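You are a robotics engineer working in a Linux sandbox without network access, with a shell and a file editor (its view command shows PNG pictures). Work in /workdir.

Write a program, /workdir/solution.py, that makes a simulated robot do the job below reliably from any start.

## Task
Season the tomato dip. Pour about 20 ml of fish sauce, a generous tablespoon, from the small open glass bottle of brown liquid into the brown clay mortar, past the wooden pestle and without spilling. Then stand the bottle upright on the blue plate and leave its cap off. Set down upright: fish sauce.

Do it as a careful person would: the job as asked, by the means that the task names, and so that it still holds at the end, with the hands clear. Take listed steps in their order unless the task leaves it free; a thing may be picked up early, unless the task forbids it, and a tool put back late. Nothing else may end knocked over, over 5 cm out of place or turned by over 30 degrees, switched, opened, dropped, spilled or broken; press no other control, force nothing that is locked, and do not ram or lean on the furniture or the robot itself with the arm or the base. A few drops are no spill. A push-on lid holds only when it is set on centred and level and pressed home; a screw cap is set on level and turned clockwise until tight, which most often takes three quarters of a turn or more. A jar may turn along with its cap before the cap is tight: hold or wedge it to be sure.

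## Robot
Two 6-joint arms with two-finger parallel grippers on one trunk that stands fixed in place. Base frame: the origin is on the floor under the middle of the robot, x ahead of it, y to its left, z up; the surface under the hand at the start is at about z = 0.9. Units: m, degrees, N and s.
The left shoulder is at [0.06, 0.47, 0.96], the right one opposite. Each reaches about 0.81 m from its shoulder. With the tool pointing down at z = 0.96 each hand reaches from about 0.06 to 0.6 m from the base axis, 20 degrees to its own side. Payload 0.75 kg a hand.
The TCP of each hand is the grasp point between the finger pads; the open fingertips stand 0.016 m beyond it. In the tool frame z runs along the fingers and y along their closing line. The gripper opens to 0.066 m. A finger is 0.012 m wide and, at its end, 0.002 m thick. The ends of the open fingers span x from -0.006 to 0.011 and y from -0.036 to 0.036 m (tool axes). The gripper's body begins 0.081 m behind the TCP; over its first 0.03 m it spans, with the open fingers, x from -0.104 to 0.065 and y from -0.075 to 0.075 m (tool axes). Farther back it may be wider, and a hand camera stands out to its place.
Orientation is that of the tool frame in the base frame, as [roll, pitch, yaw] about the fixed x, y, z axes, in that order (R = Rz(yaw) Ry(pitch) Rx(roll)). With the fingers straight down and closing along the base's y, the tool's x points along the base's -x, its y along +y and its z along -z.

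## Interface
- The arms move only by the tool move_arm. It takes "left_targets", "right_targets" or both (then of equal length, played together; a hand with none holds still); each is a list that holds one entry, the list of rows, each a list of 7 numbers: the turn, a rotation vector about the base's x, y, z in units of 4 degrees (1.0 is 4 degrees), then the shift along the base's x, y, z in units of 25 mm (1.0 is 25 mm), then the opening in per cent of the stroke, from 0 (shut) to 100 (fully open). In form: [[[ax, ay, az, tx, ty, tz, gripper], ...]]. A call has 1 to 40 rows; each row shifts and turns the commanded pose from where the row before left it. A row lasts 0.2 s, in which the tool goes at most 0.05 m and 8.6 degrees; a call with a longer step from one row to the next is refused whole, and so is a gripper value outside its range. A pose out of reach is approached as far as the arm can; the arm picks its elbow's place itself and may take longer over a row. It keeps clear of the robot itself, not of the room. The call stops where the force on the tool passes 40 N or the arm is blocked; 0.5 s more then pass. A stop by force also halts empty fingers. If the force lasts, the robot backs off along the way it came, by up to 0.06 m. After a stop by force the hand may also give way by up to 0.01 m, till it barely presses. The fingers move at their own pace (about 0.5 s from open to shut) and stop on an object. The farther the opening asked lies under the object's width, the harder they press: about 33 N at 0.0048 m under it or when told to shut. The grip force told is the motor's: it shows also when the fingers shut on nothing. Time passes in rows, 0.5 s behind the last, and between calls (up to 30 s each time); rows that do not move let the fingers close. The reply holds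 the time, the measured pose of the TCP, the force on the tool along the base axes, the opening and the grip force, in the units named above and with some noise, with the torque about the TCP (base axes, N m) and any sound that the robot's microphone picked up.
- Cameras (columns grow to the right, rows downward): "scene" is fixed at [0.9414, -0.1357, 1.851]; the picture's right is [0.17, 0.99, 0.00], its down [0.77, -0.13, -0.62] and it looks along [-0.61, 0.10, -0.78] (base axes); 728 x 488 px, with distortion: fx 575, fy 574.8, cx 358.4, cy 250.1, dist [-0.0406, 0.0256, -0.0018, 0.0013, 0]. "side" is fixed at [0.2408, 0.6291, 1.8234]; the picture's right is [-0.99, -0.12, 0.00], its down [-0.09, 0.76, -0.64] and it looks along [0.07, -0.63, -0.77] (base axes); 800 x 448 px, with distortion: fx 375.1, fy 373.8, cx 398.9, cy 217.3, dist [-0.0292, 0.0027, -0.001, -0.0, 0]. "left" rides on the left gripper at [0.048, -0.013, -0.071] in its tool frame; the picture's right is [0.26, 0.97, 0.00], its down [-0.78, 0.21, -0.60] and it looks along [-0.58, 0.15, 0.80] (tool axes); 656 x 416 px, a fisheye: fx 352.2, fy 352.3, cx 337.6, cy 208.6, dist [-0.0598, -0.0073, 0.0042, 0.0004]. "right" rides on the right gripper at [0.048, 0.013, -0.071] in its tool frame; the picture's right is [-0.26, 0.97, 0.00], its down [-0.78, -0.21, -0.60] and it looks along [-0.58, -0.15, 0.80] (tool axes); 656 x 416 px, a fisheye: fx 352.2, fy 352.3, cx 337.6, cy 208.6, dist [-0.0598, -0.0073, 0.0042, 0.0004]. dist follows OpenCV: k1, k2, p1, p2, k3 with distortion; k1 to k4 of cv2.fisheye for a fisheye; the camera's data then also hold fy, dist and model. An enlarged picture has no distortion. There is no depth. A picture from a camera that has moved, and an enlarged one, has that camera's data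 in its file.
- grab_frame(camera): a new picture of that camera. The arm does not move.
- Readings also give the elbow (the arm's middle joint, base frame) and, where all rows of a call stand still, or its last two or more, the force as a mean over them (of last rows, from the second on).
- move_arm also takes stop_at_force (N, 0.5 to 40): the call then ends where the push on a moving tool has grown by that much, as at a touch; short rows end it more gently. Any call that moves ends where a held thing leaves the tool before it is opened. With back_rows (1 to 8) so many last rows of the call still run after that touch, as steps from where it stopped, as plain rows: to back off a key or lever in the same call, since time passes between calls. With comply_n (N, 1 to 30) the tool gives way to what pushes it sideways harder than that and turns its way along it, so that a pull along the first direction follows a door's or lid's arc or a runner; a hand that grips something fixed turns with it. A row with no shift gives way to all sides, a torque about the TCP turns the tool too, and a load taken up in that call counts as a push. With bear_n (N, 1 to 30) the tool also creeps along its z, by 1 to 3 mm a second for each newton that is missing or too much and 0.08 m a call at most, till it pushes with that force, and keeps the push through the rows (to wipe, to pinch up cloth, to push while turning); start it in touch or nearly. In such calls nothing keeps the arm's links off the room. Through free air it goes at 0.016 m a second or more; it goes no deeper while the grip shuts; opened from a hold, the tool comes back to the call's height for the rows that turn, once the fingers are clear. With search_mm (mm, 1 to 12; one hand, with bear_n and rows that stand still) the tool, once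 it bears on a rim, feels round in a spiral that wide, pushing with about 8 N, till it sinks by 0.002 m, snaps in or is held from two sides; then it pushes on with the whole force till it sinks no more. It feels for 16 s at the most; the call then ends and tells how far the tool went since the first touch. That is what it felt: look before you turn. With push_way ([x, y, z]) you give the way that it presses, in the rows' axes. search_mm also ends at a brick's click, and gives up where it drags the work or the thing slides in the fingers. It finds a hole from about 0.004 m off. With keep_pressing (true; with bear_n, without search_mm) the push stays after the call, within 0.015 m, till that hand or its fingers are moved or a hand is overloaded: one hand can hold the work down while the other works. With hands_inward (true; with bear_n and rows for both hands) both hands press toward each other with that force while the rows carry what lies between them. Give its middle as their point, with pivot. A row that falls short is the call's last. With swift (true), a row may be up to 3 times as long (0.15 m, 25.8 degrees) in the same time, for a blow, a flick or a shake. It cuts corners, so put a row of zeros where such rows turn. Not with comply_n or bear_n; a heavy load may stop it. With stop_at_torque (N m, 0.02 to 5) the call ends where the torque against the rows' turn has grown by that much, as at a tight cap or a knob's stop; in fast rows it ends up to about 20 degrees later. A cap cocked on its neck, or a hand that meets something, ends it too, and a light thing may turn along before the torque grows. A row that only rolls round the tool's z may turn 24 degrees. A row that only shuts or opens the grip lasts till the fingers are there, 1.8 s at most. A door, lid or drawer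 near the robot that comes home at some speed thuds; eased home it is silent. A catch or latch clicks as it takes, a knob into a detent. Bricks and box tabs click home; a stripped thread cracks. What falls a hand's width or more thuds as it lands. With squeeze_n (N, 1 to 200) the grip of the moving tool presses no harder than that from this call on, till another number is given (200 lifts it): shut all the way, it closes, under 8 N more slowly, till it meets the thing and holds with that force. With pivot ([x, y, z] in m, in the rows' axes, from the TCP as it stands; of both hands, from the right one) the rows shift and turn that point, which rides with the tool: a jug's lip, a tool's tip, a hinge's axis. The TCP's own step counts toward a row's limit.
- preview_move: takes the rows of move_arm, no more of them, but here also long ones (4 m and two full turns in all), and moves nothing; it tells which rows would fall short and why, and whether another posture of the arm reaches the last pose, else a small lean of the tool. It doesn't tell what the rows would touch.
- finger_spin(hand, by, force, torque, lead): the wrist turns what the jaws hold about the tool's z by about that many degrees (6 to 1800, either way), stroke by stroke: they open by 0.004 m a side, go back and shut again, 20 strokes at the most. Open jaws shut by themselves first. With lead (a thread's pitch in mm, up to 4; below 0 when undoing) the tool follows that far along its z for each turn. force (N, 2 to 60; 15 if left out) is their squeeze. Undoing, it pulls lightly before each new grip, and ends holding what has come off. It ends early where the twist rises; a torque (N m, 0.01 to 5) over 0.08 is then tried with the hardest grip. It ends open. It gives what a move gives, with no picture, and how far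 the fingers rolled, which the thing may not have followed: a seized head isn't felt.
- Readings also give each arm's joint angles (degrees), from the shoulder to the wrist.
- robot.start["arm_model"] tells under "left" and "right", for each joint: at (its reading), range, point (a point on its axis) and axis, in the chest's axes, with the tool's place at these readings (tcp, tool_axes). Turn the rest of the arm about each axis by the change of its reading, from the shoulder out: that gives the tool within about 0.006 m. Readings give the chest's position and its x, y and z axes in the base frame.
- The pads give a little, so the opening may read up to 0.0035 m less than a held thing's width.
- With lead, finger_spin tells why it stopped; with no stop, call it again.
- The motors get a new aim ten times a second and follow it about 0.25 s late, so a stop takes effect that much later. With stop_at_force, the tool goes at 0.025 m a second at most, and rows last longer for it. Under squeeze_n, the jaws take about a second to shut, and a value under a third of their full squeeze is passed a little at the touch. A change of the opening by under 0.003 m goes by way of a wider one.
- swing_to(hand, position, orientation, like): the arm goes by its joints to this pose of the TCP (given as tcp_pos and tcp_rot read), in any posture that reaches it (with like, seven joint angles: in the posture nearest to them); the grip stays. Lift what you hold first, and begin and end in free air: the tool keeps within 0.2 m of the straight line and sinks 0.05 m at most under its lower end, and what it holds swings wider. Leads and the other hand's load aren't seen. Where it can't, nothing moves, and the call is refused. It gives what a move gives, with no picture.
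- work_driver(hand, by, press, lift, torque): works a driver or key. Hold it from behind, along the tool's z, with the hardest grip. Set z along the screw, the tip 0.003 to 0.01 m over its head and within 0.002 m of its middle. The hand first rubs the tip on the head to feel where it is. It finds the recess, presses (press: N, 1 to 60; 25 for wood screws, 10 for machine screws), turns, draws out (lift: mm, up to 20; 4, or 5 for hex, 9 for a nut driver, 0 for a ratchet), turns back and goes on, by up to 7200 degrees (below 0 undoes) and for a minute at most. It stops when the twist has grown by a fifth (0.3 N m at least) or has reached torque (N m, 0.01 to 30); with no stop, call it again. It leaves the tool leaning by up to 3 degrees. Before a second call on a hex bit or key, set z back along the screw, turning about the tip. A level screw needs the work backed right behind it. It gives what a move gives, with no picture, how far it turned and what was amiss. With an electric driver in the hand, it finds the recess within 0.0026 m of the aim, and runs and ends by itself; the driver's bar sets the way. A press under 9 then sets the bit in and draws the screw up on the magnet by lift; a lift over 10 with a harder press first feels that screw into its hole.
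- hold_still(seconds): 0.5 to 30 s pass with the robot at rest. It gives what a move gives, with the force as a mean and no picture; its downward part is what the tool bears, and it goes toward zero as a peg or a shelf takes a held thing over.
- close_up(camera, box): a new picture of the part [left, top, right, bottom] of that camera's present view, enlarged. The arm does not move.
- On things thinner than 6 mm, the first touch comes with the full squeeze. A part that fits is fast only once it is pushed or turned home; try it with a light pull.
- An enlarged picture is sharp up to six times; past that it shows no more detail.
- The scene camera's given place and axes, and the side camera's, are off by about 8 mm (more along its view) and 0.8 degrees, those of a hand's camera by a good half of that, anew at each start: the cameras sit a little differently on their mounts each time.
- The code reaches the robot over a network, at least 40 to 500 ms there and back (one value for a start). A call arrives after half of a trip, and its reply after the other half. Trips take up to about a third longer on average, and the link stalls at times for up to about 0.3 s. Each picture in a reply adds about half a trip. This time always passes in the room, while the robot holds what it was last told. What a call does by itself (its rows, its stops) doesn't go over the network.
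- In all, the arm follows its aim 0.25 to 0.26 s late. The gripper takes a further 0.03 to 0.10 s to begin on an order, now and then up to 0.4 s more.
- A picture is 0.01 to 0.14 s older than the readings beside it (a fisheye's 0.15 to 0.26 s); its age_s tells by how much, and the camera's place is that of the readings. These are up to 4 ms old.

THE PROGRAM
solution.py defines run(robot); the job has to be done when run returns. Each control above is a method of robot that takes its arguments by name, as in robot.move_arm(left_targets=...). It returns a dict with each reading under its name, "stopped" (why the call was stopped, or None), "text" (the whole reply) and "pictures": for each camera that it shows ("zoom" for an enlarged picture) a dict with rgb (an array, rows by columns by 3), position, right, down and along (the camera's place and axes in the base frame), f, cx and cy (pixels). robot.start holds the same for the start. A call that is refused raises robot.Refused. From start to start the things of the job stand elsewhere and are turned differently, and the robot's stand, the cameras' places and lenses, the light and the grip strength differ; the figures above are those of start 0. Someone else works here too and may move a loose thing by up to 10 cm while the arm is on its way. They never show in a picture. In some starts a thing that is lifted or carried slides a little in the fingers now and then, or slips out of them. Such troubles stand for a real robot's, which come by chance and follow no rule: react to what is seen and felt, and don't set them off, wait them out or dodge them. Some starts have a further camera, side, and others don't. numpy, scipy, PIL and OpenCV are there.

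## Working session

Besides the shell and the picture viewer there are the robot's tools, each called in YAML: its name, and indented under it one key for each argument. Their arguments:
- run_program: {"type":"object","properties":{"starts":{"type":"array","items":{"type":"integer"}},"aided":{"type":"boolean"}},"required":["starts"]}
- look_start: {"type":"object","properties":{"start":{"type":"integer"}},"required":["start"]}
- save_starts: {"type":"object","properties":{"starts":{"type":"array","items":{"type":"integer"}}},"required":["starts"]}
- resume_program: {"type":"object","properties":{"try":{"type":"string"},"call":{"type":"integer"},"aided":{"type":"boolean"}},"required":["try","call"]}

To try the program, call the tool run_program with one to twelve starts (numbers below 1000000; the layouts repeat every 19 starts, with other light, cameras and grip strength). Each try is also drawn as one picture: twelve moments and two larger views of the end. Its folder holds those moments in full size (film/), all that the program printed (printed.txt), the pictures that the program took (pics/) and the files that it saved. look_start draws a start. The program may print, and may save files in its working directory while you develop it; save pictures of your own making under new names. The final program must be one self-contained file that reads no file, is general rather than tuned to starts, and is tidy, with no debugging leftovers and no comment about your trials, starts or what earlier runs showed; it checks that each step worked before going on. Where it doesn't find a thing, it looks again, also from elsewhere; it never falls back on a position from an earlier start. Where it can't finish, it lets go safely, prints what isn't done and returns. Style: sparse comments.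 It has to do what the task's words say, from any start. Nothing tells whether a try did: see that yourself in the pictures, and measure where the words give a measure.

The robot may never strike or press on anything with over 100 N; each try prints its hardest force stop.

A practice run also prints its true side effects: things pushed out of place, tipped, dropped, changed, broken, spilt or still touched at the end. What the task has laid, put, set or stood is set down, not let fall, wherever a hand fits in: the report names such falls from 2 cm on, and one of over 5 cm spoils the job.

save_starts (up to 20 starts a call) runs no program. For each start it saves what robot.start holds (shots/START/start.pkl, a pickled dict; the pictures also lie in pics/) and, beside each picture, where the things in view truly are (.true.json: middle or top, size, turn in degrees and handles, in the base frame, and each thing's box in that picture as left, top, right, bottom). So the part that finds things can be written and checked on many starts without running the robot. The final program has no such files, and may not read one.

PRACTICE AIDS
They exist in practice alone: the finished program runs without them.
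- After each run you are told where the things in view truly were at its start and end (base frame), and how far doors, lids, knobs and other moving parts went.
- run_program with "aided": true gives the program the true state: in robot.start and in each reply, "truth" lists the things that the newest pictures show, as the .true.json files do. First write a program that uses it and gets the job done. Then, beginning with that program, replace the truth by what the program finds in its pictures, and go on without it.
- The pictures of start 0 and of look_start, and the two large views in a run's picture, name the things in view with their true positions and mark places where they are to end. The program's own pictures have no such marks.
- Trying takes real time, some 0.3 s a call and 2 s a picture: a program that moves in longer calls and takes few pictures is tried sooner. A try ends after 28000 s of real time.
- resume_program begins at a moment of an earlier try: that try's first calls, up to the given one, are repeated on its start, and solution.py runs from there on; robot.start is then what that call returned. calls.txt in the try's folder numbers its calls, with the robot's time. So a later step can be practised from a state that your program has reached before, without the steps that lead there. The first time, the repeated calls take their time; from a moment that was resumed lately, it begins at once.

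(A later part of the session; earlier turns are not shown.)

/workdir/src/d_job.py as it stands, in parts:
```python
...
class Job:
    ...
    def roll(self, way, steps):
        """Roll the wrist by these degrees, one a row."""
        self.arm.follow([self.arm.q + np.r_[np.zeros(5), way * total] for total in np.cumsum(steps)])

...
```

run_program:
  starts: [1,6,2,12,26,19]
  aided: true

```text
start 1: the program ran to its end; ended at 166 s after 136 calls; force stops 0; side effects: fish sauce is still touched; picture: runs/009_start1/film.png
truly, at the start (base frame, m): fish sauce bottle middle [0.512, -0.01, 0.986], turned -101.0 degrees; clay mortar middle [0.52, -0.2, 0.981], turned -90.0 degrees; dinner plate middle [0.428, 0.234, 0.912], turned -3.0 degrees; spring onion slice middle [0.478, -0.22, 0.946], turned -126.0 degrees; roasted chilli middle [0.481, -0.217, 0.939], turned -50.0 degrees; spring onion slice middle [0.501, -0.22, 0.951], turned 153.0 degrees; spring onion slice middle [0.49, -0.213, 0.945], turned -137.0 degrees; spring onion slice middle [0.478, -0.198, 0.95], turned -135.0 degrees; roasted garlic clove middle [0.474, -0.199, 0.944], turned -108.0 degrees; roasted shallot piece middle [0.513, -0.238, 0.933], turned -101.0 degrees; roasted shallot piece middle [0.505, -0.225, 0.937], turned -6.0 degrees; roasted shallot piece middle [0.485, -0.203, 0.937], turned -31.0 degrees; roasted shallot piece middle [0.473, -0.182, 0.953], turned -108.0 degrees; spring onion slice middle [0.531, -0.233, 0.937], turned -93.0 degrees; roasted shallot piece middle [0.526, -0.233, 0.931], turned -16.0 degrees; spring onion slice middle [0.486, -0.186, 0.948], turned -168.0 degrees
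truly, at the end (base frame, m): fish sauce bottle middle [0.488, 0.021, 1.129], turned -90.0 degrees; clay mortar middle [0.52, -0.2, 0.981], turned -90.0 degrees; dinner plate middle [0.428, 0.234, 0.912], turned -3.0 degrees; wooden pestle middle [0.579, -0.173, 1.057], turned -168.0 degrees; roasted shallot piece middle [0.485, -0.168, 0.95], turned 46.0 degrees; roasted shallot piece middle [0.498, -0.168, 0.943], turned 54.0 degrees; roasted shallot piece middle [0.473, -0.183, 0.952], turned -104.0 degrees; spring onion slice middle [0.485, -0.187, 0.948], turned 179.0 degrees; roasted tomato middle [0.69, 0.052, 0.925], turned -20.0 degrees; roasted garlic clove middle [0.475, -0.197, 0.944], turned -106.0 degrees; roasted tomato middle [0.692, -0.012, 0.925], turned 35.0 degrees; spring onion slice middle [0.488, -0.208, 0.944], turned -156.0 degrees; roasted shallot piece middle [0.486, -0.203, 0.935], turned -28.0 degrees; spring onion slice middle [0.504, -0.214, 0.947], turned -119.0 degrees; spring onion slice middle [0.528, -0.22, 0.937], turned -106.0 degrees; side plate middle [0.71, 0.02, 0.91], turned -90.0 degrees
POUR 80 84.9235798170905 2.0 10 ml 20.62895400053188 20.62895400053188
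POUR 84.98647521714369 86.33711751598092 1.0 5 ml -1.6286016316209313 19.00035236891095
POUR 84.17425735281883 87.37689007283504 1.5 2 ml 17.733662210983557 36.734014579894506
ast):
  File "solution.py", line 1028, in run
    _run(_Spy(robot))
    ~~~~^^^^^^^^^^^^^
  File "solution.py", line 935, in run
    Job(robot).do()
    ~~~~~~~~~~~~~^^
  File "solution.py", line 927, in do
    self.stand_on_plate()
    ~~~~~~~~~~~~~~~~~~~^^
  File "solution.py", line 838, in stand_on_plate
    raise Failed('the plate is out of reach')
<run_path>.Failed: the plate is out of reach

END 136 165.8 cpu 8.446478469

start 6: the program ran to its end; ended at 189 s after 157 calls; force stops 0; side effects: none; picture: runs/009_start6/film.png
truly, at the start (base frame, m): fish sauce bottle middle [0.46, 0.129, 0.986], turned 72.0 degrees; clay mortar middle [0.47, -0.05, 0.981], turned -90.0 degrees; dinner plate middle [0.41, 0.32, 0.912], turned -90.0 degrees; kitchen scale tare button middle [0.584, 0.51, 0.919], slid to -0.0 (shut 0.0, open 0.002)
truly, at the end (base frame, m): fish sauce bottle middle [0.421, 0.311, 0.993], turned 101.0 degrees; clay mortar middle [0.47, -0.05, 0.981], turned -90.0 degrees; dinner plate middle [0.41, 0.32, 0.912], turned -90.0 degrees; kitchen scale tare button middle [0.584, 0.51, 0.919], slid to -0.0 (shut 0.0, open 0.002); tongs middle [0.686, 0.435, 0.915], turned 2.0 degrees; kitchen scale middle [0.67, 0.565, 0.909], turned -90.0 degrees
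truly, parts that move: kitchen scale tare button slides from 0 (shut) to 2 (open) mm: -0 at the start, -0 to -0 on the way, -0 at the end
POUR 80 85.13108235613565 2.0 10 ml 13.933591737201372 13.933591737201372
POUR 84.52444152985579 87.40009013469033 1.0 5 ml 12.847857316120734 26.781449053322106
POUR 86.6848758663024 87.7343791375682 1.5 2 ml 5.247716368556368 32.029165421878474
END 157 189.2 cpu 9.468740347

start 2: the program ran to its end; ended at 204 s after 165 calls; force stops 0; side effects: none; picture: runs/009_start2/film.png
truly, at the start (base frame, m): fish sauce bottle middle [0.458, -0.098, 0.986], turned 71.0 degrees; clay mortar middle [0.47, -0.25, 0.981], turned -90.0 degrees; dinner plate middle [0.372, 0.132, 0.912], turned 88.0 degrees; wooden pestle middle [0.529, -0.223, 1.058], turned -168.0 degrees; kitchen scale tare button middle [0.584, 0.31, 0.919], slid to -0.0 (shut 0.0, open 0.002); top drawer middle [0.497, -0.45, 0.779], slid to 0.0 (shut 0.0, open 0.475)
truly, at the end (base frame, m): fish sauce bottle middle [0.374, 0.132, 0.993], turned 121.0 degrees; clay mortar middle [0.47, -0.25, 0.981], turned -90.0 degrees; dinner plate middle [0.372, 0.132, 0.912], turned 88.0 degrees; wooden pestle middle [0.529, -0.223, 1.057], turned -168.0 degrees; kitchen scale tare button middle [0.584, 0.31, 0.919], slid to -0.0 (shut 0.0, open 0.002); top drawer middle [0.497, -0.45, 0.779], slid to 0.0 (shut 0.0, open 0.475)
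truly, parts that move: kitchen scale tare button slides from 0 (shut) to 2 (open) mm: -0 at the start, -0 to -0 on the way, -0 at the end; top drawer slides from 0 (shut) to 475 (open) mm: 0 at the start, 0 to 0 on the way, 0 at the end
POUR 80 84.98020332693328 1.5 20 ml 13.390724526661065 13.390724526661065
POUR 84.31927577959938 85.72995927449357 2 2 ml 4.88580489486281 18.276529421523875
POUR 84.21853976397985 86.90385984442807 1 10 ml 8.50491963179823 26.781449053322106
END 165 204.4 cpu 9.062711368

start 12: the program ran to its end; ended at 216 s after 174 calls; force stops 0; side effects: none; picture: runs/009_start12/film.png
truly, at the start (base frame, m): fish sauce bottle middle [0.479, -0.13, 0.986], turned -9.0 degrees; clay mortar middle [0.52, -0.3, 0.981], turned -90.0 degrees; dinner plate middle [0.43, 0.092, 0.912], turned -3.0 degrees; spring onion slice middle [0.478, -0.32, 0.946], turned -126.0 degrees; roasted shallot piece middle [0.49, -0.334, 0.939], turned -49.0 degrees; roasted chilli middle [0.481, -0.317, 0.939], turned -50.0 degrees; spring onion slice middle [0.478, -0.298, 0.95], turned -135.0 degrees; roasted garlic clove middle [0.474, -0.299, 0.944], turned -108.0 degrees; spring onion slice middle [0.49, -0.313, 0.945], turned -137.0 degrees; spring onion slice middle [0.501, -0.32, 0.951], turned 153.0 degrees; roasted shallot piece middle [0.473, -0.282, 0.953], turned -108.0 degrees; roasted shallot piece middle [0.485, -0.303, 0.937], turned -31.0 degrees; roasted shallot piece middle [0.505, -0.325, 0.937], turned -6.0 degrees; spring onion slice middle [0.486, -0.286, 0.948], turned -168.0 degrees; roasted chilli middle [0.501, -0.31, 0.932], turned -61.0 degrees; roasted shallot piece middle [0.485, -0.267, 0.951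], turned 48.0 degrees
truly, at the end (base frame, m): fish sauce bottle middle [0.438, 0.094, 0.993], turned 27.0 degrees; clay mortar middle [0.52, -0.3, 0.981], turned -90.0 degrees; dinner plate middle [0.43, 0.092, 0.912], turned -3.0 degrees; roasted chilli middle [0.475, -0.302, 0.942], turned -120.0 degrees; roasted shallot piece middle [0.473, -0.284, 0.95], turned -108.0 degrees; roasted shallot piece middle [0.491, -0.317, 0.936], turned 70.0 degrees; spring onion slice middle [0.486, -0.288, 0.947], turned 172.0 degrees; spring onion slice middle [0.508, -0.324, 0.94], turned -7.0 degrees; roasted garlic clove middle [0.487, -0.302, 0.934], turned -12.0 degrees; roasted shallot piece middle [0.485, -0.268, 0.95], turned 46.0 degrees; wooden pestle middle [0.579, -0.273, 1.057], turned -168.0 degrees; top drawer middle [0.547, -0.5, 0.779], slid to 0.0 (shut 0.0, open 0.475)
truly, parts that move: kitchen scale tare button slides from 0 (shut) to 2 (open) mm: -0 at the start, -0 to -0 on the way, -0 at the end; top drawer slides from 0 (shut) to 475 (open) mm: 0 at the start, 0 to 0 on the way, 0 at the end
POUR 80 82.9415016867118 1.5 20 ml 0.36191147369352944 0.36191147369352944
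POUR 80.97769283408115 85.0107460254946 2 2 ml 14.657414684588456 15.019326158281986
POUR 84.47648749395344 84.23097842611863 1 10 ml -0.18095573684677824 14.838370421435208
END 174 216.4 cpu 9.160050895

start 26: the program ran to its end; ended at 200 s after 158 calls; force stops 0; side effects: none; picture: runs/009_start26/film.png
truly, at the start (base frame, m): fish sauce bottle middle [0.48, 0.112, 0.986], turned 104.0 degrees; clay mortar middle [0.47, -0.05, 0.981], turned -90.0 degrees; dinner plate middle [0.41, 0.32, 0.912], turned -90.0 degrees; kitchen scale tare button middle [0.584, 0.51, 0.919], slid to -0.0 (shut 0.0, open 0.002)
truly, at the end (base frame, m): fish sauce bottle middle [0.418, 0.314, 0.993], turned 149.0 degrees; clay mortar middle [0.47, -0.05, 0.981], turned -90.0 degrees; dinner plate middle [0.41, 0.32, 0.912], turned -90.0 degrees; roasted shallot piece middle [0.434, -0.018, 0.949], turned 51.0 degrees; roasted shallot piece middle [0.424, -0.033, 0.951], turned -115.0 degrees; roasted tomato middle [0.64, 0.202, 0.925], turned -20.0 degrees; spring onion slice middle [0.436, -0.038, 0.947], turned -179.0 degrees; roasted garlic clove middle [0.425, -0.049, 0.943], turned -109.0 degrees; wooden pestle middle [0.529, -0.023, 1.057], turned -168.0 degrees; roasted tomato middle [0.642, 0.138, 0.925], turned 35.0 degrees; kitchen scale tare button middle [0.584, 0.51, 0.919], slid to -0.0 (shut 0.0, open 0.002); roasted shallot piece middle [0.436, -0.054, 0.934], turned -33.0 degrees; spoon middle [0.64, 0.325, 0.909], turned -2.0 degrees; roasted chilli middle [0.432, -0.067, 0.939], turned -49.0 degrees; spring onion slice middle [0.442, -0.063, 0.942], turned -147.0 degrees; side plate middle [0.66, 0.17, 0.91], turned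 -90.0 degrees
truly, parts that move: kitchen scale tare button slides from 0 (shut) to 2 (open) mm: -0 at the start, -0 to -0 on the way, -0 at the end
POUR 80 84.84807120346625 1.5 20 ml 5.790583579096672 5.790583579096672
POUR 83.42712956137592 85.77001000559727 2 2 ml 7.781096684411145 13.571680263507817
POUR 84.54811967403839 88.74871685831302 1 10 ml 11.9430786318869 25.514758895394717
ution.py", line 927, in do
    self.stand_on_plate()
    ~~~~~~~~~~~~~~~~~~~^^
  File "solution.py", line 843, in stand_on_plate
    self.set_down(foot, azimuth)
    ~~~~~~~~~~~~~^^^^^^^^^^^^^^^
  File "solution.py", line 985, in g
    out = f(*a, **k)
  File "solution.py", line 831, in set_down
    raise Failed('the bottle is not seen standing')
<run_path>.Failed: the bottle is not seen standing

END 158 199.4 cpu 8.754504419

start 19: the program ran to its end; ended at 211 s after 152 calls; force stops 0; side effects: none; picture: runs/009_start19/film.png
truly, at the start (base frame, m): fish sauce bottle middle [0.37, -0.08, 0.986], turned -115.0 degrees; clay mortar middle [0.47, -0.25, 0.981], turned -90.0 degrees; dinner plate middle [0.382, 0.256, 0.912], turned -174.0 degrees; spring onion slice middle [0.428, -0.27, 0.946], turned -126.0 degrees; roasted shallot piece middle [0.44, -0.284, 0.939], turned -49.0 degrees; spring onion slice middle [0.451, -0.27, 0.951], turned 153.0 degrees; roasted chilli middle [0.431, -0.267, 0.939], turned -50.0 degrees; spring onion slice middle [0.44, -0.263, 0.945], turned -137.0 degrees; spring onion slice middle [0.428, -0.248, 0.95], turned -135.0 degrees; roasted garlic clove middle [0.424, -0.249, 0.944], turned -108.0 degrees; roasted shallot piece middle [0.455, -0.275, 0.937], turned -6.0 degrees; roasted shallot piece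 middle [0.423, -0.232, 0.953], turned -108.0 degrees; roasted shallot piece middle [0.435, -0.253, 0.937], turned -31.0 degrees; spring onion slice middle [0.436, -0.236, 0.948], turned -168.0 degrees; roasted chilli middle [0.451, -0.26, 0.932], turned -61.0 degrees; spring onion slice middle [0.478, -0.272, 0.938], turned -105.0 degrees
truly, at the end (base frame, m): fish sauce bottle middle [0.375, 0.237, 0.993], turned -85.0 degrees; clay mortar middle [0.47, -0.25, 0.981], turned -90.0 degrees; dinner plate middle [0.382, 0.256, 0.912], turned -174.0 degrees; spring onion slice middle [0.432, -0.275, 0.943], turned -161.0 degrees; roasted shallot piece middle [0.423, -0.247, 0.954], turned 31.0 degrees; roasted shallot piece middle [0.458, -0.28, 0.937], turned -2.0 degrees; spring onion slice middle [0.457, -0.267, 0.945], turned -125.0 degrees; roasted garlic clove middle [0.426, -0.249, 0.942], turned -109.0 degrees; roasted shallot piece middle [0.438, -0.254, 0.935], turned -28.0 degrees; spring onion slice middle [0.435, -0.239, 0.947], turned -174.0 degrees; spring onion slice middle [0.474, -0.268, 0.936], turned -85.0 degrees; wooden pestle middle [0.529, -0.223, 1.057], turned -168.0 degrees; roasted shallot piece middle [0.489, -0.267, 0.938], turned 172.0 degrees; roasted shallot piece middle [0.435, -0.218, 0.95], turned 46.0 degrees; kitchen scale tare button middle [0.584, 0.31, 0.919], slid to -0.0 (shut 0.0, open 0.002)
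truly, parts that move: kitchen scale tare button slides from 0 (shut) to 2 (open) mm: -0 at the start, -0 to -0 on the way, -0 at the end; top drawer slides from 0 (shut) to 475 (open) mm: 0 at the start, 0 to 0 on the way, 0 at the end
POUR 80 85.44344024280133 2.5 5 ml 18.638440895217407 18.638440895217407
POUR 85.30728433232306 86.6248432314255 1.5 5 ml 9.409698316032092 28.0481392112495
POUR 85.56581306302871 88.33161399843797 0.5 5 ml 7.600140947564377 35.648280158813876
END 152 210.8 cpu 8.310150219
```

```bash
cd /workdir; cat > dev/fl.py <<'E'
import sys,glob,re
for d in sorted(glob.glob(f'/workdir/runs/{sys.argv[1]}_*')):
    print(d.split('/')[-1]); s=''
    for l in open(d+'/trace.txt'):
        m=re.match(r'\[ *(\d+) +([\d.]+)\] flows \(\) -> ([\d.]+) tilt ([\d.]+)(?: TRUE.*tilt (\d+))?',l)
        if m: s+=f" {float(m[4]):.1f}"+(f"({float(m[3]):.0f}#{m[1]})" if float(m[3])>0.5 else ''); tt=m[5]; t0=float(m[2])
        m=re.match(r'\[ *(\d+) +([\d.]+)\] roll.*tilt ([\d.]+)',l)
        if m and s.endswith(')') and float(m[3])>75: last=f' true {tt} -> {m[3]} +{float(m[2])-t0:.1f}s'
        m=re.match(r'\[ *(\d+) +([\d.]+)\] level \(\) -> (\S+)',l)
        if m: lv=f'L{m[1]}={m[3]}'
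        if m and not s: print('  ',lv)
        if l.startswith('POUR'): w=l.split(); print('  ',s[-75:],last,'| x',w[3],'rows',w[4],lv,'ml %.1f'%float(w[6])); s=''
E
python3 dev/fl.py 009
```

```text
009_start1
   L45=0.0687
    80.0 80.5 81.3 81.9 82.3 82.9 84.0 84.2 84.9(49#79)  true 84 -> 86.71 +1.7s | x 2.0 rows 10 L86=0.0573 ml 20.6
    85.2 85.9(1#96) 86.3(131#99)  true 86 -> 87.12 +1.7s | x 1.0 rows 5 L106=0.0582 ml -1.6
    84.3 85.2 86.2 86.3 87.4(275#124)  true 87 -> 88.87 +1.7s | x 1.5 rows 2 L134=0.0484 ml 17.7
009_start12
   L72=0.0714
    79.7 80.7 81.7(3#86) 82.1 82.9(6#92)  true 83 -> 84.16 +1.4s | x 1.5 rows 20 L99=0.0712 ml 0.4
    81.6 82.3(1#108) 82.9(1#111) 84.0 84.2 85.0(154#120)  true 86 -> 87.25 +1.4s | x 2 rows 2 L130=0.0631 ml 14.7
    84.2(6#139)  true 85 -> 85.12 +1.3s | x 1 rows 10 L149=0.0632 ml -0.2
009_start19
   L36=0.0691
    80.2 80.9 81.7 82.7 82.9 83.8 84.3(2#63) 85.4(193#66)  true 85 -> 87.82 +1.9s | x 2.5 rows 5 L73=0.0588 ml 18.6
    85.8(1#82) 86.0 86.6(61#88)  true 86 -> 88.33 +1.9s | x 1.5 rows 5 L98=0.0536 ml 9.4
    85.5 86.5 87.3 87.6 88.3(333#118)  true 88 -> 88.63 +1.9s | x 0.5 rows 5 L125=0.0494 ml 7.6
009_start2
   L43=0.0697
    79.5 80.6 81.2 81.8 82.3 83.1 83.6 84.2 85.0(3#77)  true 84 -> 86.54 +1.5s | x 1.5 rows 20 L85=0.0623 ml 13.4
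    84.7 85.3(1#96) 85.7(8#99)  true 85 -> 87.58 +1.6s | x 2 rows 2 L109=0.0596 ml 4.9
    84.6 85.2(1#122) 85.5(1#125) 86.1 86.9(94#131)  true 86 -> 88.12 +1.6s | x 1 rows 10 L138=0.0549 ml 8.5
009_start26
   L45=0.0705
    79.9 80.4 81.3 81.9 82.6(1#64) 83.5 84.1 84.8(30#73)  true 85 -> 85.53 +1.8s | x 1.5 rows 20 L81=0.0673 ml 5.8
    83.7 84.1 85.3 85.8(94#97)  true 85 -> 87.53 +1.8s | x 2 rows 2 L104=0.0630 ml 7.8
    84.5 85.3 86.1 86.7 87.4 87.8 88.8(168#129)  true 87 -> 89.51 +1.7s | x 1 rows 10 L138=0.0564 ml 11.9
009_start6
   L47=0.0696
    79.9 80.5 81.2 81.6 82.5 83.3 83.7 84.0 85.1(24#78)  true 85 -> 86.91 +1.5s | x 2.0 rows 10 L85=0.0619 ml 13.9
    84.2 85.2 85.7(1#98) 86.3 87.4(130#104)  true 87 -> 88.18 +1.5s | x 1.0 rows 5 L112=0.0548 ml 12.8
    86.7 87.7(36#122)  true 88 -> 89.01 +1.5s | x 1.5 rows 2 L129=0.0519 ml 5.2
```

```bash
cd /workdir && ls && cat build.sh && cat src/a_head.py src/b_vision.py
```

```text
__pycache__
build.sh
dev
pics
runs
shots
solution.py
src
start0
cd /workdir; cat src/a_head.py src/b_vision.py src/c_arm.py src/d_job.py src/z_run.py > solution.py
for f in "$@"; do cat dev/$f.py >> solution.py; done; python3 -m py_compile solution.py && wc -l solution.py
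"""Pour about 20 ml of fish sauce into the mortar, then stand the bottle on the blue plate."""
import itertools

import cv2
import numpy as np
from scipy.spatial.distance import cdist
from scipy.spatial.transform import Rotation as Rot

UP = np.array([0.0, 0.0, 1.0])
COUNTER = 0.9
WORK_MIDDLE, WORK_SPAN = np.array([0.47, 0.0, COUNTER]), (0.24, 0.5, 0)

# The things' shapes, in m from their foot.
BODY_R, BORE_R, RING_R = 0.026, 0.024, 0.0138
BANDS = ((0.0292, 0.034), (0.090, 0.095))
LABEL_TOP, RING_Z, MOUTH_Z, LIP_R = 0.097, 0.155, 0.173, 0.01
PLATE_R, PLATE_FLAT_R, PLATE_RIM, PLATE_FLOOR = 0.134, 0.065, 0.023, 0.009
MORTAR_R, MORTAR_H, MORTAR_FOOT_R = 0.106, 0.162, 0.062
PESTLE_R, PESTLE_LEAN, PESTLE_LENGTH = 0.025, 28, 0.3

GRIP_Z, GRIP_PITCH, STANDOFF = 0.084, 14, 0.13
AIM_R = 0.043
DOSE_ML = 20.0
ML_PER_M = np.pi * BORE_R ** 2 * 1e6


class Failed(Exception):
    pass


def unit(v):
    return v / (np.linalg.norm(v) + 1e-12)


def turn(axis, degrees):
    return Rot.from_rotvec(np.radians(degrees) * unit(np.asarray(axis, float))).as_matrix()


def angle_between(a, b):
    return np.degrees(np.arctan2(np.linalg.norm(np.cross(a, b)), a @ b))


def turn_onto(a, b):
    return turn(np.cross(a, b), angle_between(a, b))


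def heading(azimuth):
    return np.array([np.cos(np.radians(azimuth)), np.sin(np.radians(azimuth)), 0.0])


def side_grip(azimuth):
    """Tool axes for a grip from the side, the hand camera below and looking up the bottle."""
    return turn(UP, azimuth) @ turn([0, 1, 0], 90 + GRIP_PITCH)


def box_grid(centre, span, step):
    axes = [np.arange(-round(s / step), round(s / step) + 1) * step for s in span]
    return centre + np.stack(np.meshgrid(*axes, indexing='ij'), -1).reshape(-1, 3)


def pestle_axis(mortar, azimuth, n):
    way = heading(azimuth) * np.sin(np.radians(PESTLE_LEAN)) + UP * np.cos(np.radians(PESTLE_LEAN))
    return mortar + 0.025 * UP - 0.005 * heading(azimuth) + np.linspace(0.02, PESTLE_LENGTH - 0.01, n)[:, None] * way


def sample(img, uv, outside=0.0):
    flat = np.nan_to_num(uv, nan=-9).clip(-9, 9999).astype(np.float32).reshape(-1, 2)
    pad = -len(flat) % 1024
    grid = np.pad(flat, ((0, pad), (0, 0))).reshape(-1, 1024, 2)
    out = cv2.remap(img, grid, None, cv2.INTER_LINEAR, borderValue=(outside,) * 4)
    return out.reshape(-1, *img.shape[2:])[:len(flat)].reshape(uv.shape[:-1] + img.shape[2:])


def project(pic, X):
    d = np.asarray(X) - pic['position']
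    x, y, z = d @ pic['right'], d @ pic['down'], d @ pic['along']
    k = pic.get('dist')
    if pic.get('model') == 'fisheye':
        r = np.hypot(x, y) + 1e-9
        t = np.minimum(np.arctan2(r, z), 1.5)
        t2 = t * t
        s = t * (1 + t2 * (k[0] + t2 * (k[1] + t2 * (k[2] + t2 * k[3])))) / r
        a, b = x * s, y * s
    else:
        z = np.maximum(z, 1e-3)
        a, b = x / z, y / z
        if k is not None:
            r2 = np.minimum(a * a + b * b, 3)
            g = 1 + r2 * (k[0] + r2 * (k[1] + r2 * k[4]))
            a, b = (a * g + 2 * k[2] * a * b + k[3] * (r2 + 2 * a * a),
                    b * g + k[2] * (r2 + 2 * b * b) + 2 * k[3] * a * b)
    return np.stack([pic['cx'] + pic['f'] * a, pic['cy'] + pic.get('fy', pic['f']) * b], -1)


def white_of(pic):
    px = pic['rgb'][::4, ::4].reshape(-1, 3).astype(float)
    top, low = px.max(1), px.min(1)
    grey = px[(top < 250) & (low > 90) & (top - low < 0.25 * top)]
    if len(grey) < 50:
        return np.ones(3)
    return np.median(grey / grey.mean(1, keepdims=True), 0)


def colours(pic, blur=0.7):
    rgb = pic['rgb'].astype(np.float32) / np.float32(pic['white'])
    return cv2.split(cv2.GaussianBlur(rgb, (0, 0), blur))


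def tealness(pic):
    if 'teal' not in pic:
        r, g, b = colours(pic)
        t = (g - r - 1.5 * np.maximum(b - g - 0.6 * (g - r), 0) - 1.2 * np.maximum(g - b, 0)) / (g + 25)
        pic['teal'] = np.clip(t / 0.35, 0, 1).astype(np.float32)
    return pic['teal']


def facing(foot, axis, eye):
    """Unit vectors across the bottle, toward the eye and sideways, and the half angle in view."""
    d = eye - foot
    d = d - (d * axis).sum(-1, keepdims=True) * axis
    n = np.linalg.norm(d, axis=-1, keepdims=True) + 1e-9
    return d / n, np.cross(axis, d / n), np.arccos(np.minimum(BODY_R / n, 0.9))


def bottle_scores(pic, teal, feet, axis, gap):
    """How well the two label bands and the neck ring show for bottles with their feet here."""
    out = []
    for F in np.array_split(feet, len(feet) // 5000 + 1):
        u, v, half = (a[:, None] for a in facing(F, axis, pic['position']))

        def at(angle, r, z):
            return sample(teal, project(pic, F[:, None] + r * (np.cos(angle) * u + np.sin(angle) * v) + z * axis))

        arc = half * np.linspace(-0.75, 0.75, 7)[:, None]
        parts = []
        for lo, hi in BANDS:
            z = (lo + hi) / 2
            parts.append(at(arc, BODY_R, z) - np.maximum(at(arc, BODY_R, z + gap), at(arc, BODY_R, z - gap)))
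        arc = np.linspace(0, 2 * np.pi, 10, endpoint=False)[:, None]
        parts.append(at(arc, RING_R - 0.0012, RING_Z) - np.maximum(
            at(arc, RING_R + 0.005, RING_Z - 0.005 * np.cos(arc) * np.sign(pic['position'] @ axis - F[0] @ axis - RING_Z)),
            at(arc[:1], 0, RING_Z)))
        out.append(np.stack([np.sqrt(np.maximum(p, 0)).mean(1) for p in parts], 1))
    return np.sqrt(np.concatenate(out) + 0.01).sum(1)


def search_bottle(pic, centre, span, axis=UP, leans=(0,), step=0.003):
    """Foot and axis of the likeliest bottle near this place."""
    px_per_m = pic['f'] / np.linalg.norm(centre + 0.1 * axis - pic['position'])
    teal = cv2.GaussianBlur(tealness(pic), (0, 0), max(0.4, 0.5 * step * px_per_m))
    feet, gap = box_grid(centre, span, step), np.clip(8 / px_per_m, 0.005, 0.008)
    band = feet[bottle_scores(pic, teal, feet, axis, gap).argmax()] + BANDS[1][0] * axis
    u, v, _ = facing(centre, axis, pic['position'])
    found = []
    for a, b in itertools.product(leans, leans):
        leaning = turn(u, a) @ turn(v, b) @ axis
        feet = box_grid(band - BANDS[1][0] * leaning, np.minimum(span, 2 * step), step / 1.5)
        scores = bottle_scores(pic, teal, feet, leaning, gap)
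        found.append((scores.max(), feet[scores.argmax()], leaning))
    return max(found, key=lambda f: f[0])[1:]


def teal_edges(foot, axis, eye):
    """Points on the outlines of bands and ring, with their tangents, inward steps and part."""
    u, v, half = facing(foot, axis, eye)
    rows = []
    for part, (lo, hi) in enumerate(BANDS):
        for a in half * np.linspace(-0.85, 0.85, 15):
            out, along = np.cos(a) * u + np.sin(a) * v, np.cos(a) * v - np.sin(a) * u
            rows += [(BODY_R * out + lo * axis, along, axis, part), (BODY_R * out + hi * axis, along, -axis, part)]
        for a in (-half[0], half[0]):
            out = np.cos(a) * u + np.sin(a) * v
            rows += [(BODY_R * out + z * axis, axis, -out, part) for z in np.linspace(lo, hi, 5)[1:4]]
    above = np.sign((eye - foot) @ axis - RING_Z)
    for a in np.linspace(0, 2 * np.pi, 28, endpoint=False):
        out, along = np.cos(a) * u + np.sin(a) * v, np.cos(a) * v - np.sin(a) * u
        z = RING_Z - 0.0007 * above * np.clip(3 * np.cos(a), -1, 1)
        rows.append((RING_R * out + z * axis, along, -out, 2))
    return (np.array(c) for c in zip(*rows))


def fit_bottle(pic, foot, axis=UP, tilt_sd=4.0, foot_sd=(0.03, 0.03, 0.03)):
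    """Refine a bottle's pose on the teal edges. Returns foot, axis and the share of each part that fits."""
    teal, foot0, axis0 = tealness(pic), foot, axis
    for reach in (0.005, 0.004, 0.003, 0.002, 0.0015, 0.001, 0.001, 0.001):
        P, tangent, inward, part = teal_edges(foot, axis, pic['position'])
        X = foot + P
        uv = project(pic, X)
        scale = pic['f'] / np.linalg.norm(X - pic['position'], axis=1)
        n = (project(pic, X + 1e-4 * tangent) - uv)[:, ::-1] * [1, -1]
        n *= np.sign((n * (project(pic, X + 1e-4 * inward) - uv)).sum(1, keepdims=True))
        n /= np.linalg.norm(n, axis=1, keepdims=True) + 1e-12
        span, gap = np.maximum(reach * scale, 2.0), np.clip(0.0006 * scale, 1.0, 3.0)
        s = np.linspace(-1, 1, 41)
        line = uv[:, None] + (span[:, None] * s)[..., None] * n[:, None]
        step = (gap[:, None] * n)[:, None]
        rise = np.nan_to_num(sample(teal, line + step, np.nan) - sample(teal, line - step, np.nan))
        best = (rise * (1 - 0.4 * s * s)).argmax(1)
        strength = rise[np.arange(len(X)), best]
        peak = np.maximum(rise - 0.7 * strength[:, None], 0) * (np.abs(s - s[best, None]) * span[:, None] < 2 * gap[:, None])
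        off = span * (peak * s).sum(1) / (peak.sum(1) + 1e-9)
        e1, e2, _ = facing(foot, axis, pic['position'])
        moves = [np.broadcast_to(e, P.shape) for e in np.eye(3)] + [np.cross(e, P) for e in (e1, e2)]
        J = np.stack([((project(pic, X + 1e-5 * m) - uv) * n).sum(1) / 1e-5 for m in moves], 1)
        lean = np.cross(axis, axis0)
        prior = np.array([*(foot0 - foot), lean @ e1, lean @ e2])
        hold = 1 / np.array([*foot_sd, np.radians(tilt_sd), np.radians(tilt_sd)]) ** 2
        sd, x = np.maximum(0.0003 * scale, 0.6), np.zeros(5)
        for _ in range(4):
            w = np.clip(strength / 0.3, 0, 1) ** 2 / (1 + ((off - J @ x) / (0.4 * span)) ** 2) / sd ** 2
            x = np.linalg.solve(J.T @ (w[:, None] * J) + np.diag(hold), J.T @ (w * off) + hold * prior)
        foot, axis = foot + x[:3], Rot.from_rotvec(x[3] * e1 + x[4] * e2).apply(axis)
    good = (strength > 0.15) & (np.abs(off - J @ x) < np.maximum(0.0006 * scale, 1.0))
    return foot, axis, np.array([good[part == k].mean() for k in range(3)])


def sauce_level(pic, foot, axis):
    """Height of the sauce along the bottle's axis, from its far edge as seen through the shoulder."""
    r, g, b = colours(pic, 1.0)
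    red = (r - g) / (r + g + 10)
    u, v, _ = facing(foot, axis, pic['position'])
    a = np.radians(np.linspace(-32, 32, 33))[:, None]
    out = BORE_R * (-np.cos(a) * u + np.sin(a) * v)
    levels = np.arange(0.03, 0.09, 0.0001)
    X = foot + out + (levels[:, None] - out @ UP / (axis @ UP))[..., None] * axis
    ray = pic['position'] - X
    flat = ray - (ray @ axis)[..., None] * axis
    rise = (ray @ axis) / np.linalg.norm(flat, axis=-1) * np.sqrt(
        4 * BODY_R ** 2 - 4 * (out @ v) ** 2) * (BORE_R + BODY_R) / (2 * BODY_R)
    clear = (X - foot) @ axis + rise > LABEL_TOP + 0.0015
    strip = np.where(clear, sample(red, project(pic, X), np.nan), np.nan)
    seen = np.isfinite(strip).sum(1) >= 8
    if seen.sum() < 60:
        return None
    profile, levels = np.nanmedian(strip[seen], 1), levels[seen]
    k = 20
    mean = np.convolve(profile, np.ones(k) / k, 'valid')
    drop = mean[:-k] - mean[k:]
    i = drop.argmax()
    return levels[i + k], drop[i]


def stream_shows(first, second, lip):
    """Whether something falls from the lip: what differs below it between two pictures from one pose."""
    a, b = (cv2.GaussianBlur(pic['rgb'].astype(np.float32), (0, 0), 1.5) for pic in (first, second))
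    gain = np.median((a / (b + 1))[::4, ::4].reshape(-1, 3), 0)
    a, b = (np.minimum(img, 235 * np.minimum(gain, 1)) for img in (a, b * gain))
    near = np.ones((5, 5), np.uint8)
    change = np.maximum.reduce([a - cv2.dilate(b, near), cv2.erode(b, near) - a,
                                b - cv2.dilate(a, near), cv2.erode(a, near) - b]).max(2)
    fall = project(second, box_grid(lip - 0.03 * UP, (0.015, 0.015, 0.03), 0.03 / 4)).astype(np.int32)
    below = cv2.fillConvexPoly(np.zeros(change.shape, np.uint8), cv2.convexHull(fall), 1) > 0
    px_per_mm = second['f'] / np.linalg.norm(lip - second['position']) / 1000
    return (change[below] > 12).sum() / px_per_mm ** 2


def find_round(pic, mask, shade, arcs, centre, span):
    """Place on the counter where an outline of arcs (radius, height, angles from the eye) fits best.

    The mask finds the thing, the edges of shade refine it. Returns the place and the share of the outline seen.
    """
    def steps(img, feet, gap):
        u, v, _ = (a[:, None] for a in facing(feet, UP, pic['position']))
        edges = []
        for r, z, angles in arcs:
            a = np.radians(angles)[:, None]
            out, mid = np.cos(a) * u + np.sin(a) * v, feet[:, None] + z * UP
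            edges.append(sample(img, project(pic, mid + (r - gap) * out), np.nan)
                         - sample(img, project(pic, mid + (r + gap) * out), np.nan))
        return np.nan_to_num(np.hstack(edges))

    for gap, step in ((0.014, 0.008), (0.008, 0.003)):
        feet = box_grid(centre, span, step)
        centre, span = feet[np.maximum(steps(mask, feet, gap), 0).mean(1).argmax()], (0.015, 0.015, 0)
    seen = steps(mask, centre[None], 0.012)[0].clip(0, 1)
    feet = box_grid(centre, (0.012, 0.012, 0), 0.001)
    return feet[(np.abs(steps(shade, feet, 0.003)) @ seen).argmax()], seen.mean()


def find_plate(pic, centre, span):
    r, g, b = colours(pic)
    blue = b - np.maximum(g, r)
    mask = np.clip((blue / (b + 30) - 0.07) / 0.12, 0, 1)
    return find_round(pic, mask, blue, [(PLATE_R, PLATE_RIM, np.arange(0, 360, 6))], centre, span)


def find_mortar(pic, centre, span):
    r, g, b = colours(pic)
    mask = np.clip(((r - g - 1.1 * np.maximum(g - b, 0)) / (r + 20) - 0.02) / 0.07, 0, 1)
    arcs = [(MORTAR_R, MORTAR_H - 0.006, np.arange(70, 291, 5)), (MORTAR_FOOT_R, 0.004, np.arange(-60, 61, 12))]
    return find_round(pic, mask, g, arcs, centre, span)


def pestle_scores(pic, mortar, azimuths):
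    """Length of lone wooden shaft that shows along each way the pestle may lean."""
    r, g, b = colours(pic)
    eye, rim = pic['position'], mortar + MORTAR_H * UP
    clay = np.percentile(sample(g, project(pic, box_grid(rim, (0.06, 0.06, 0), 0.005))), 25)
    wood = np.clip(np.minimum.reduce([(g - b) / (r + 20) / 0.07 - 1, (r - g) / (r + 20) / 0.06 - 1.5,
                                      g / (clay + 5) / 0.4 - 3.2, g / (r + 1) / 0.05 - 10]), 0, 1)
    scores = []
    for az in azimuths:
        X = pestle_axis(mortar, az, 28)
        across = np.cross(X[-1] - X[0], unit(eye - X[0]))
        on, beside = (np.mean([sample(wood, project(pic, X + s * unit(across))) for s in offsets], 0)
                      for offsets in ((-0.012, 0, 0.012), (-0.038, 0.038)))
        through = X + (eye - X) * ((rim[2] - X[:, 2]) / (eye[2] - X[:, 2]))[:, None]
        shows = (X[:, 2] > rim[2]) | (np.linalg.norm(through - rim, axis=1) < MORTAR_R - 0.015)
        scores.append(((on - 0.7 * beside - 0.3) * shows).mean() * (np.linalg.norm(across) + 0.04))
    return np.array(scores)


def mount_error(pic, p, R):
    """Where the hand camera sits against its given place, in tool axes, from the outline of the open fingers."""
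    grey = np.log(cv2.GaussianBlur(pic['rgb'].astype(np.float32).mean(2), (0, 0), 0.7) + 15)
    back, rows = np.linspace(0.003, 0.04, 10), []
    for s in (-1, 1):
        rows += [((-0.001 - 0.34 * b, s * (0.033 + 0.09 * b), 0.016 - b), (-1, 0, 0)) for b in back]
        rows += [((0.009 + 0.32 * b, s * (0.033 + 0.09 * b), 0.016 - b), (1, 0, 0)) for b in back[:3]]
        rows += [((x, s * 0.033, 0.016), (0, 0, 2)) for x in np.linspace(0.001, 0.007, 5)]
    edge, outward = (np.array(c) for c in zip(*rows))
    best = np.zeros(3)
    for span, step, gap in ((0.014, 0.001, 0.0015), (0.0015, 0.00025, 0.0005)):
        shifts = box_grid(best, [span] * 3, step)
        beside, on = (sample(grey, project(pic, p + (edge + s * outward - shifts[:, None]) @ R.T)) for s in (gap, -gap))
        contrast = np.clip(beside - on, 0, 1).mean(1)
        best = shifts[contrast.argmax()]
    return best if contrast.max() > 0.25 else np.zeros(3)
```

```bash
cd /workdir && cat src/c_arm.py
```

```text
class Arm:
    """One arm. Its joints stick, so every move is planned in joint angles and aimed past their play."""
    PLAY = np.array([0.2, 0.85, 0.45, 0.15, 0.2, 0.3])
    HAND = np.array(
        [(0.004, s * (0.034 + 0.25 * b), 0.016 - b, 0.004 + 0.17 * b)
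         for s in (-1, 1) for b in np.linspace(0, 0.08, 6)]
        + [(x, y, -0.1, 0.02) for x in (-0.02, 0.015) for y in (-0.057, -0.02, 0.02, 0.057)]
        + [(x, y, -0.1, 0.02) for x in (-0.086, -0.053, 0.046) for y in (-0.02, 0.02)]
        + [(0, 0, z, 0.048) for z in (-0.135, -0.165, -0.2)])

    def __init__(self, robot, hand):
        self.robot, self.hand = robot, hand
        model, chest = robot.start['arm_model'][hand], np.array(robot.start['chest position'])
        points = np.array(model['point']) + chest
        self.shoulder, upper = points[1], points[3] - points[1]
        self.links = np.linalg.norm([upper, points[5] - points[3], model['tcp'] + chest - points[5]], axis=1)
        bend = angle_between(upper, UP) * np.sign(upper[0]) - model['at'][1]
        side = np.sign(model['axis'][0][2])
        self.signs, self.zeros = np.array([side, 1, 1, side, 1, side]), np.array([0, bend, -bend, 0, 0, 0])
        self.limits = np.delete(model['range'], 2, 0) + self.zeros[:, None]
        self.trim, self.play, self.opening, self.work_branch = np.eye(3), np.zeros(6), 100, -1
        self.read(robot.start)
        self.home = self.aim = self.q

    def read(self, reply):
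        self.p = np.array(reply[self.hand + '_tcp_pos'], float)
        self.R = Rot.from_euler('xyz', reply[self.hand + '_tcp_rot'], degrees=True).as_matrix() @ self.trim
        self.width = reply[self.hand + '_width']
        angles = np.delete(reply[self.hand + '_joint angles'], 2) * self.signs + self.zeros
        self.branch = 1 if angles[4] > 0 else -1
        q = self.ik(self.p, self.R, self.branch)
        self.q = q if q is not None and np.abs(q - angles).max() < 10 else angles

    def retrim(self, correction):
        """Take the tool to be truly turned by this rotation from where it is read."""
        self.trim = self.trim @ self.R.T @ correction @ self.R
        self.R = correction @ self.R

    def ik(self, p, R, branch=None):
        R, branch = R @ self.trim.T, branch or self.work_branch
        a, b, c = self.links
        w = p - c * R[:, 2] - self.shoulder
        d = np.linalg.norm(w)
        if not 0.1 < d < a + b - 0.001:
            return None
        base = np.degrees(np.arctan2(w[1], w[0]))
        upper = np.degrees(np.arccos(w[2] / d) - np.arccos((a * a + d * d - b * b) / (2 * a * d)))
        elbow = 180 - np.degrees(np.arccos((a * a + b * b - d * d) / (2 * a * b)))
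        M = Rot.from_euler('ZY', [base, upper + elbow], degrees=True).as_matrix().T @ R * branch
        wrist = np.arctan2(M[1, 2], M[0, 2]), branch * np.arccos(np.clip(branch * M[2, 2], -1, 1)), \
            np.arctan2(M[2, 1], -M[2, 0])
        return np.array([base, upper, elbow, *np.degrees(wrist)])

    def chain(self, q):
        """Elbow, wrist, TCP and the tool's axes as they are read."""
        upper, fore = Rot.from_euler('ZY', [[q[0], q[1]], [q[0], q[1] + q[2]]], degrees=True).as_matrix()
        R = fore @ Rot.from_euler('ZYZ', q[3:], degrees=True).as_matrix()
        elbow = self.shoulder + self.links[0] * upper[:, 2]
        wrist = elbow + self.links[1] * fore[:, 2]
        return elbow, wrist, wrist + self.links[2] * R[:, 2], R

    def pose(self, q):
        p, R = self.chain(q)[2:]
        return p, R @ self.trim

    def balls(self, q, load=()):
        """Hand, load and forearm as rows of x, y, z and radius."""
        elbow, wrist, p, R = self.chain(q)
        own = np.vstack([self.HAND, *load])
        return np.vstack([np.column_stack([p + own[:, :3] @ (R @ self.trim).T, own[:, 3]]),
                          np.column_stack([np.linspace(wrist, elbow, 7), [0.04] * 7])])

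    def freedom(self, q):
        """How far the posture is from stretched, from a straight wrist and from the stops: 1 is ample, 0 too little."""
        stops = np.minimum(q - self.limits[:, 0], self.limits[:, 1] - q).min()
        return min((q[2] - 16) / 25, (abs(q[4]) - 8) / 20, (stops - 4) / 20)

    def line(self, stops, step=0.02, sweep=4.0):
        """Joint path in straight lines through these poses, one entry a row, or None where it can't be followed."""
        path, (p0, R0) = [self.q], (self.p, self.R)
        for p, R in stops:
            spin = Rot.from_matrix(R @ R0.T).as_rotvec()
            n = int(np.ceil(1.57 * max(np.linalg.norm(p - p0) / step, np.degrees(np.linalg.norm(spin)) / sweep)))
            for t in (1 - np.cos(np.linspace(0, np.pi, n + 1)[1:])) / 2:
                q = self.ik(p0 + t * (p - p0), Rot.from_rotvec(t * spin).as_matrix() @ R0, self.branch)
                if q is None or np.abs(q - path[-1]).max() > 30:
                    return None
                if (q < self.limits[:, 0]).any() or (q > self.limits[:, 1]).any():
                    return None
                path.append(q)
            p0, R0 = p, R
        return path[1:]

    def follow(self, path, **options):
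        q, sag, rows = self.q, self.aim - self.q - self.play, []
        for goal in path:
            self.play = np.where(np.abs(goal - q) > 0.1 * self.PLAY, self.PLAY * np.sign(goal - q), self.play)
            (p0, R0), q = self.pose(self.aim), goal
            self.aim = q + sag + self.play
            p, R = self.pose(self.aim)
            row = np.r_[np.degrees(Rot.from_matrix(R @ R0.T).as_rotvec()) / 4, (p - p0) / 0.025]
            n = int(max(np.linalg.norm(row[:3]) / 2.1, np.linalg.norm(row[3:]) / 1.95)) + 1
            rows += [[*(row / n).tolist(), self.opening]] * n
        for i in range(0, len(rows), 40):
            reply = self.robot.move_arm(**{self.hand + '_targets': [rows[i:i + 40]]}, **options)
            self.read(reply)
            if reply['stopped']:
                self.aim = self.q
                raise Failed(f"the {self.hand} arm was stopped: {reply['stopped']}")

    def go(self, p, R, tolerance=0.003, **pace):
        for attempt in range(4):
            off = Rot.from_matrix(R @ self.R.T).magnitude() * 0.2 + np.linalg.norm(p - self.p)
            if attempt and off < tolerance:
                return
            path = self.line([(p, R)], **pace)
            if path is None:
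                raise Failed(f'the {self.hand} arm cannot get there')
            self.follow(path + path[-1:])

    def swing(self, q):
        p, R = self.chain(q)[2:]
        reply = self.robot.swing_to(hand=self.hand, position=p.tolist(),
                                    orientation=Rot.from_matrix(R).as_euler('xyz', degrees=True).tolist(),
                                    like=np.insert((q - self.zeros) * self.signs, 2, 0).tolist())
        self.aim, self.play = q, self.PLAY * np.sign(q - self.q)
        self.read(reply)
        if reply['stopped']:
            self.aim = self.q
            raise Failed(f"the {self.hand} arm was stopped: {reply['stopped']}")

    def grip(self, opening):
        self.opening = opening
        self.follow([self.q] * 4)


class Camera:
    """A fixed camera, or one that rides on an arm. Its pictures carry the best known camera pose."""

    def __init__(self, robot, name, arm=None):
        self.robot, self.name, self.arm = robot, name, arm
        self.wide = wide = robot.start['pictures'][name]
        self.white = white_of(wide)
        self.place = np.array(wide['position'], float)
        self.axes = np.column_stack([wide['right'], wide['down'], wide['along']])
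        if arm:
            self.place = (self.place - arm.p) @ arm.R + mount_error(wide, arm.p, arm.R)
            self.axes = arm.R.T @ self.axes

    def posed(self, pic):
        p, R = (self.arm.p, self.arm.R) if self.arm else (0, np.eye(3))
        right, down, along = (R @ self.axes).T
        return dict(pic, white=self.white, position=p + R @ self.place, right=right, down=down, along=along)

    def frame(self):
        return self.posed(self.robot.grab_frame(camera=self.name)['pictures'][self.name])

    def zoom(self, centre, radius):
        wide = self.posed(self.wide)
        size = np.array(wide['rgb'].shape[1::-1])
        middle = project(wide, centre).clip(8, size - 8)
        half = max(16, wide['f'] * np.arctan(radius / np.linalg.norm(centre - wide['position'])))
        box = np.r_[middle - half, middle + half].clip(0, np.r_[size, size]).astype(int)
        return self.posed(self.robot.close_up(camera=self.name, box=box.tolist())['pictures']['zoom'])

    def tool_pose(self, eye, target, roll):
        """The tool's pose that puts this hand camera at eye, looking at the target."""
        along = unit(target - eye)
        right = turn(along, roll) @ unit(np.cross(along, UP))
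        R = np.column_stack([right, np.cross(along, right), along]) @ self.axes.T
        return eye - R @ self.place, R
```

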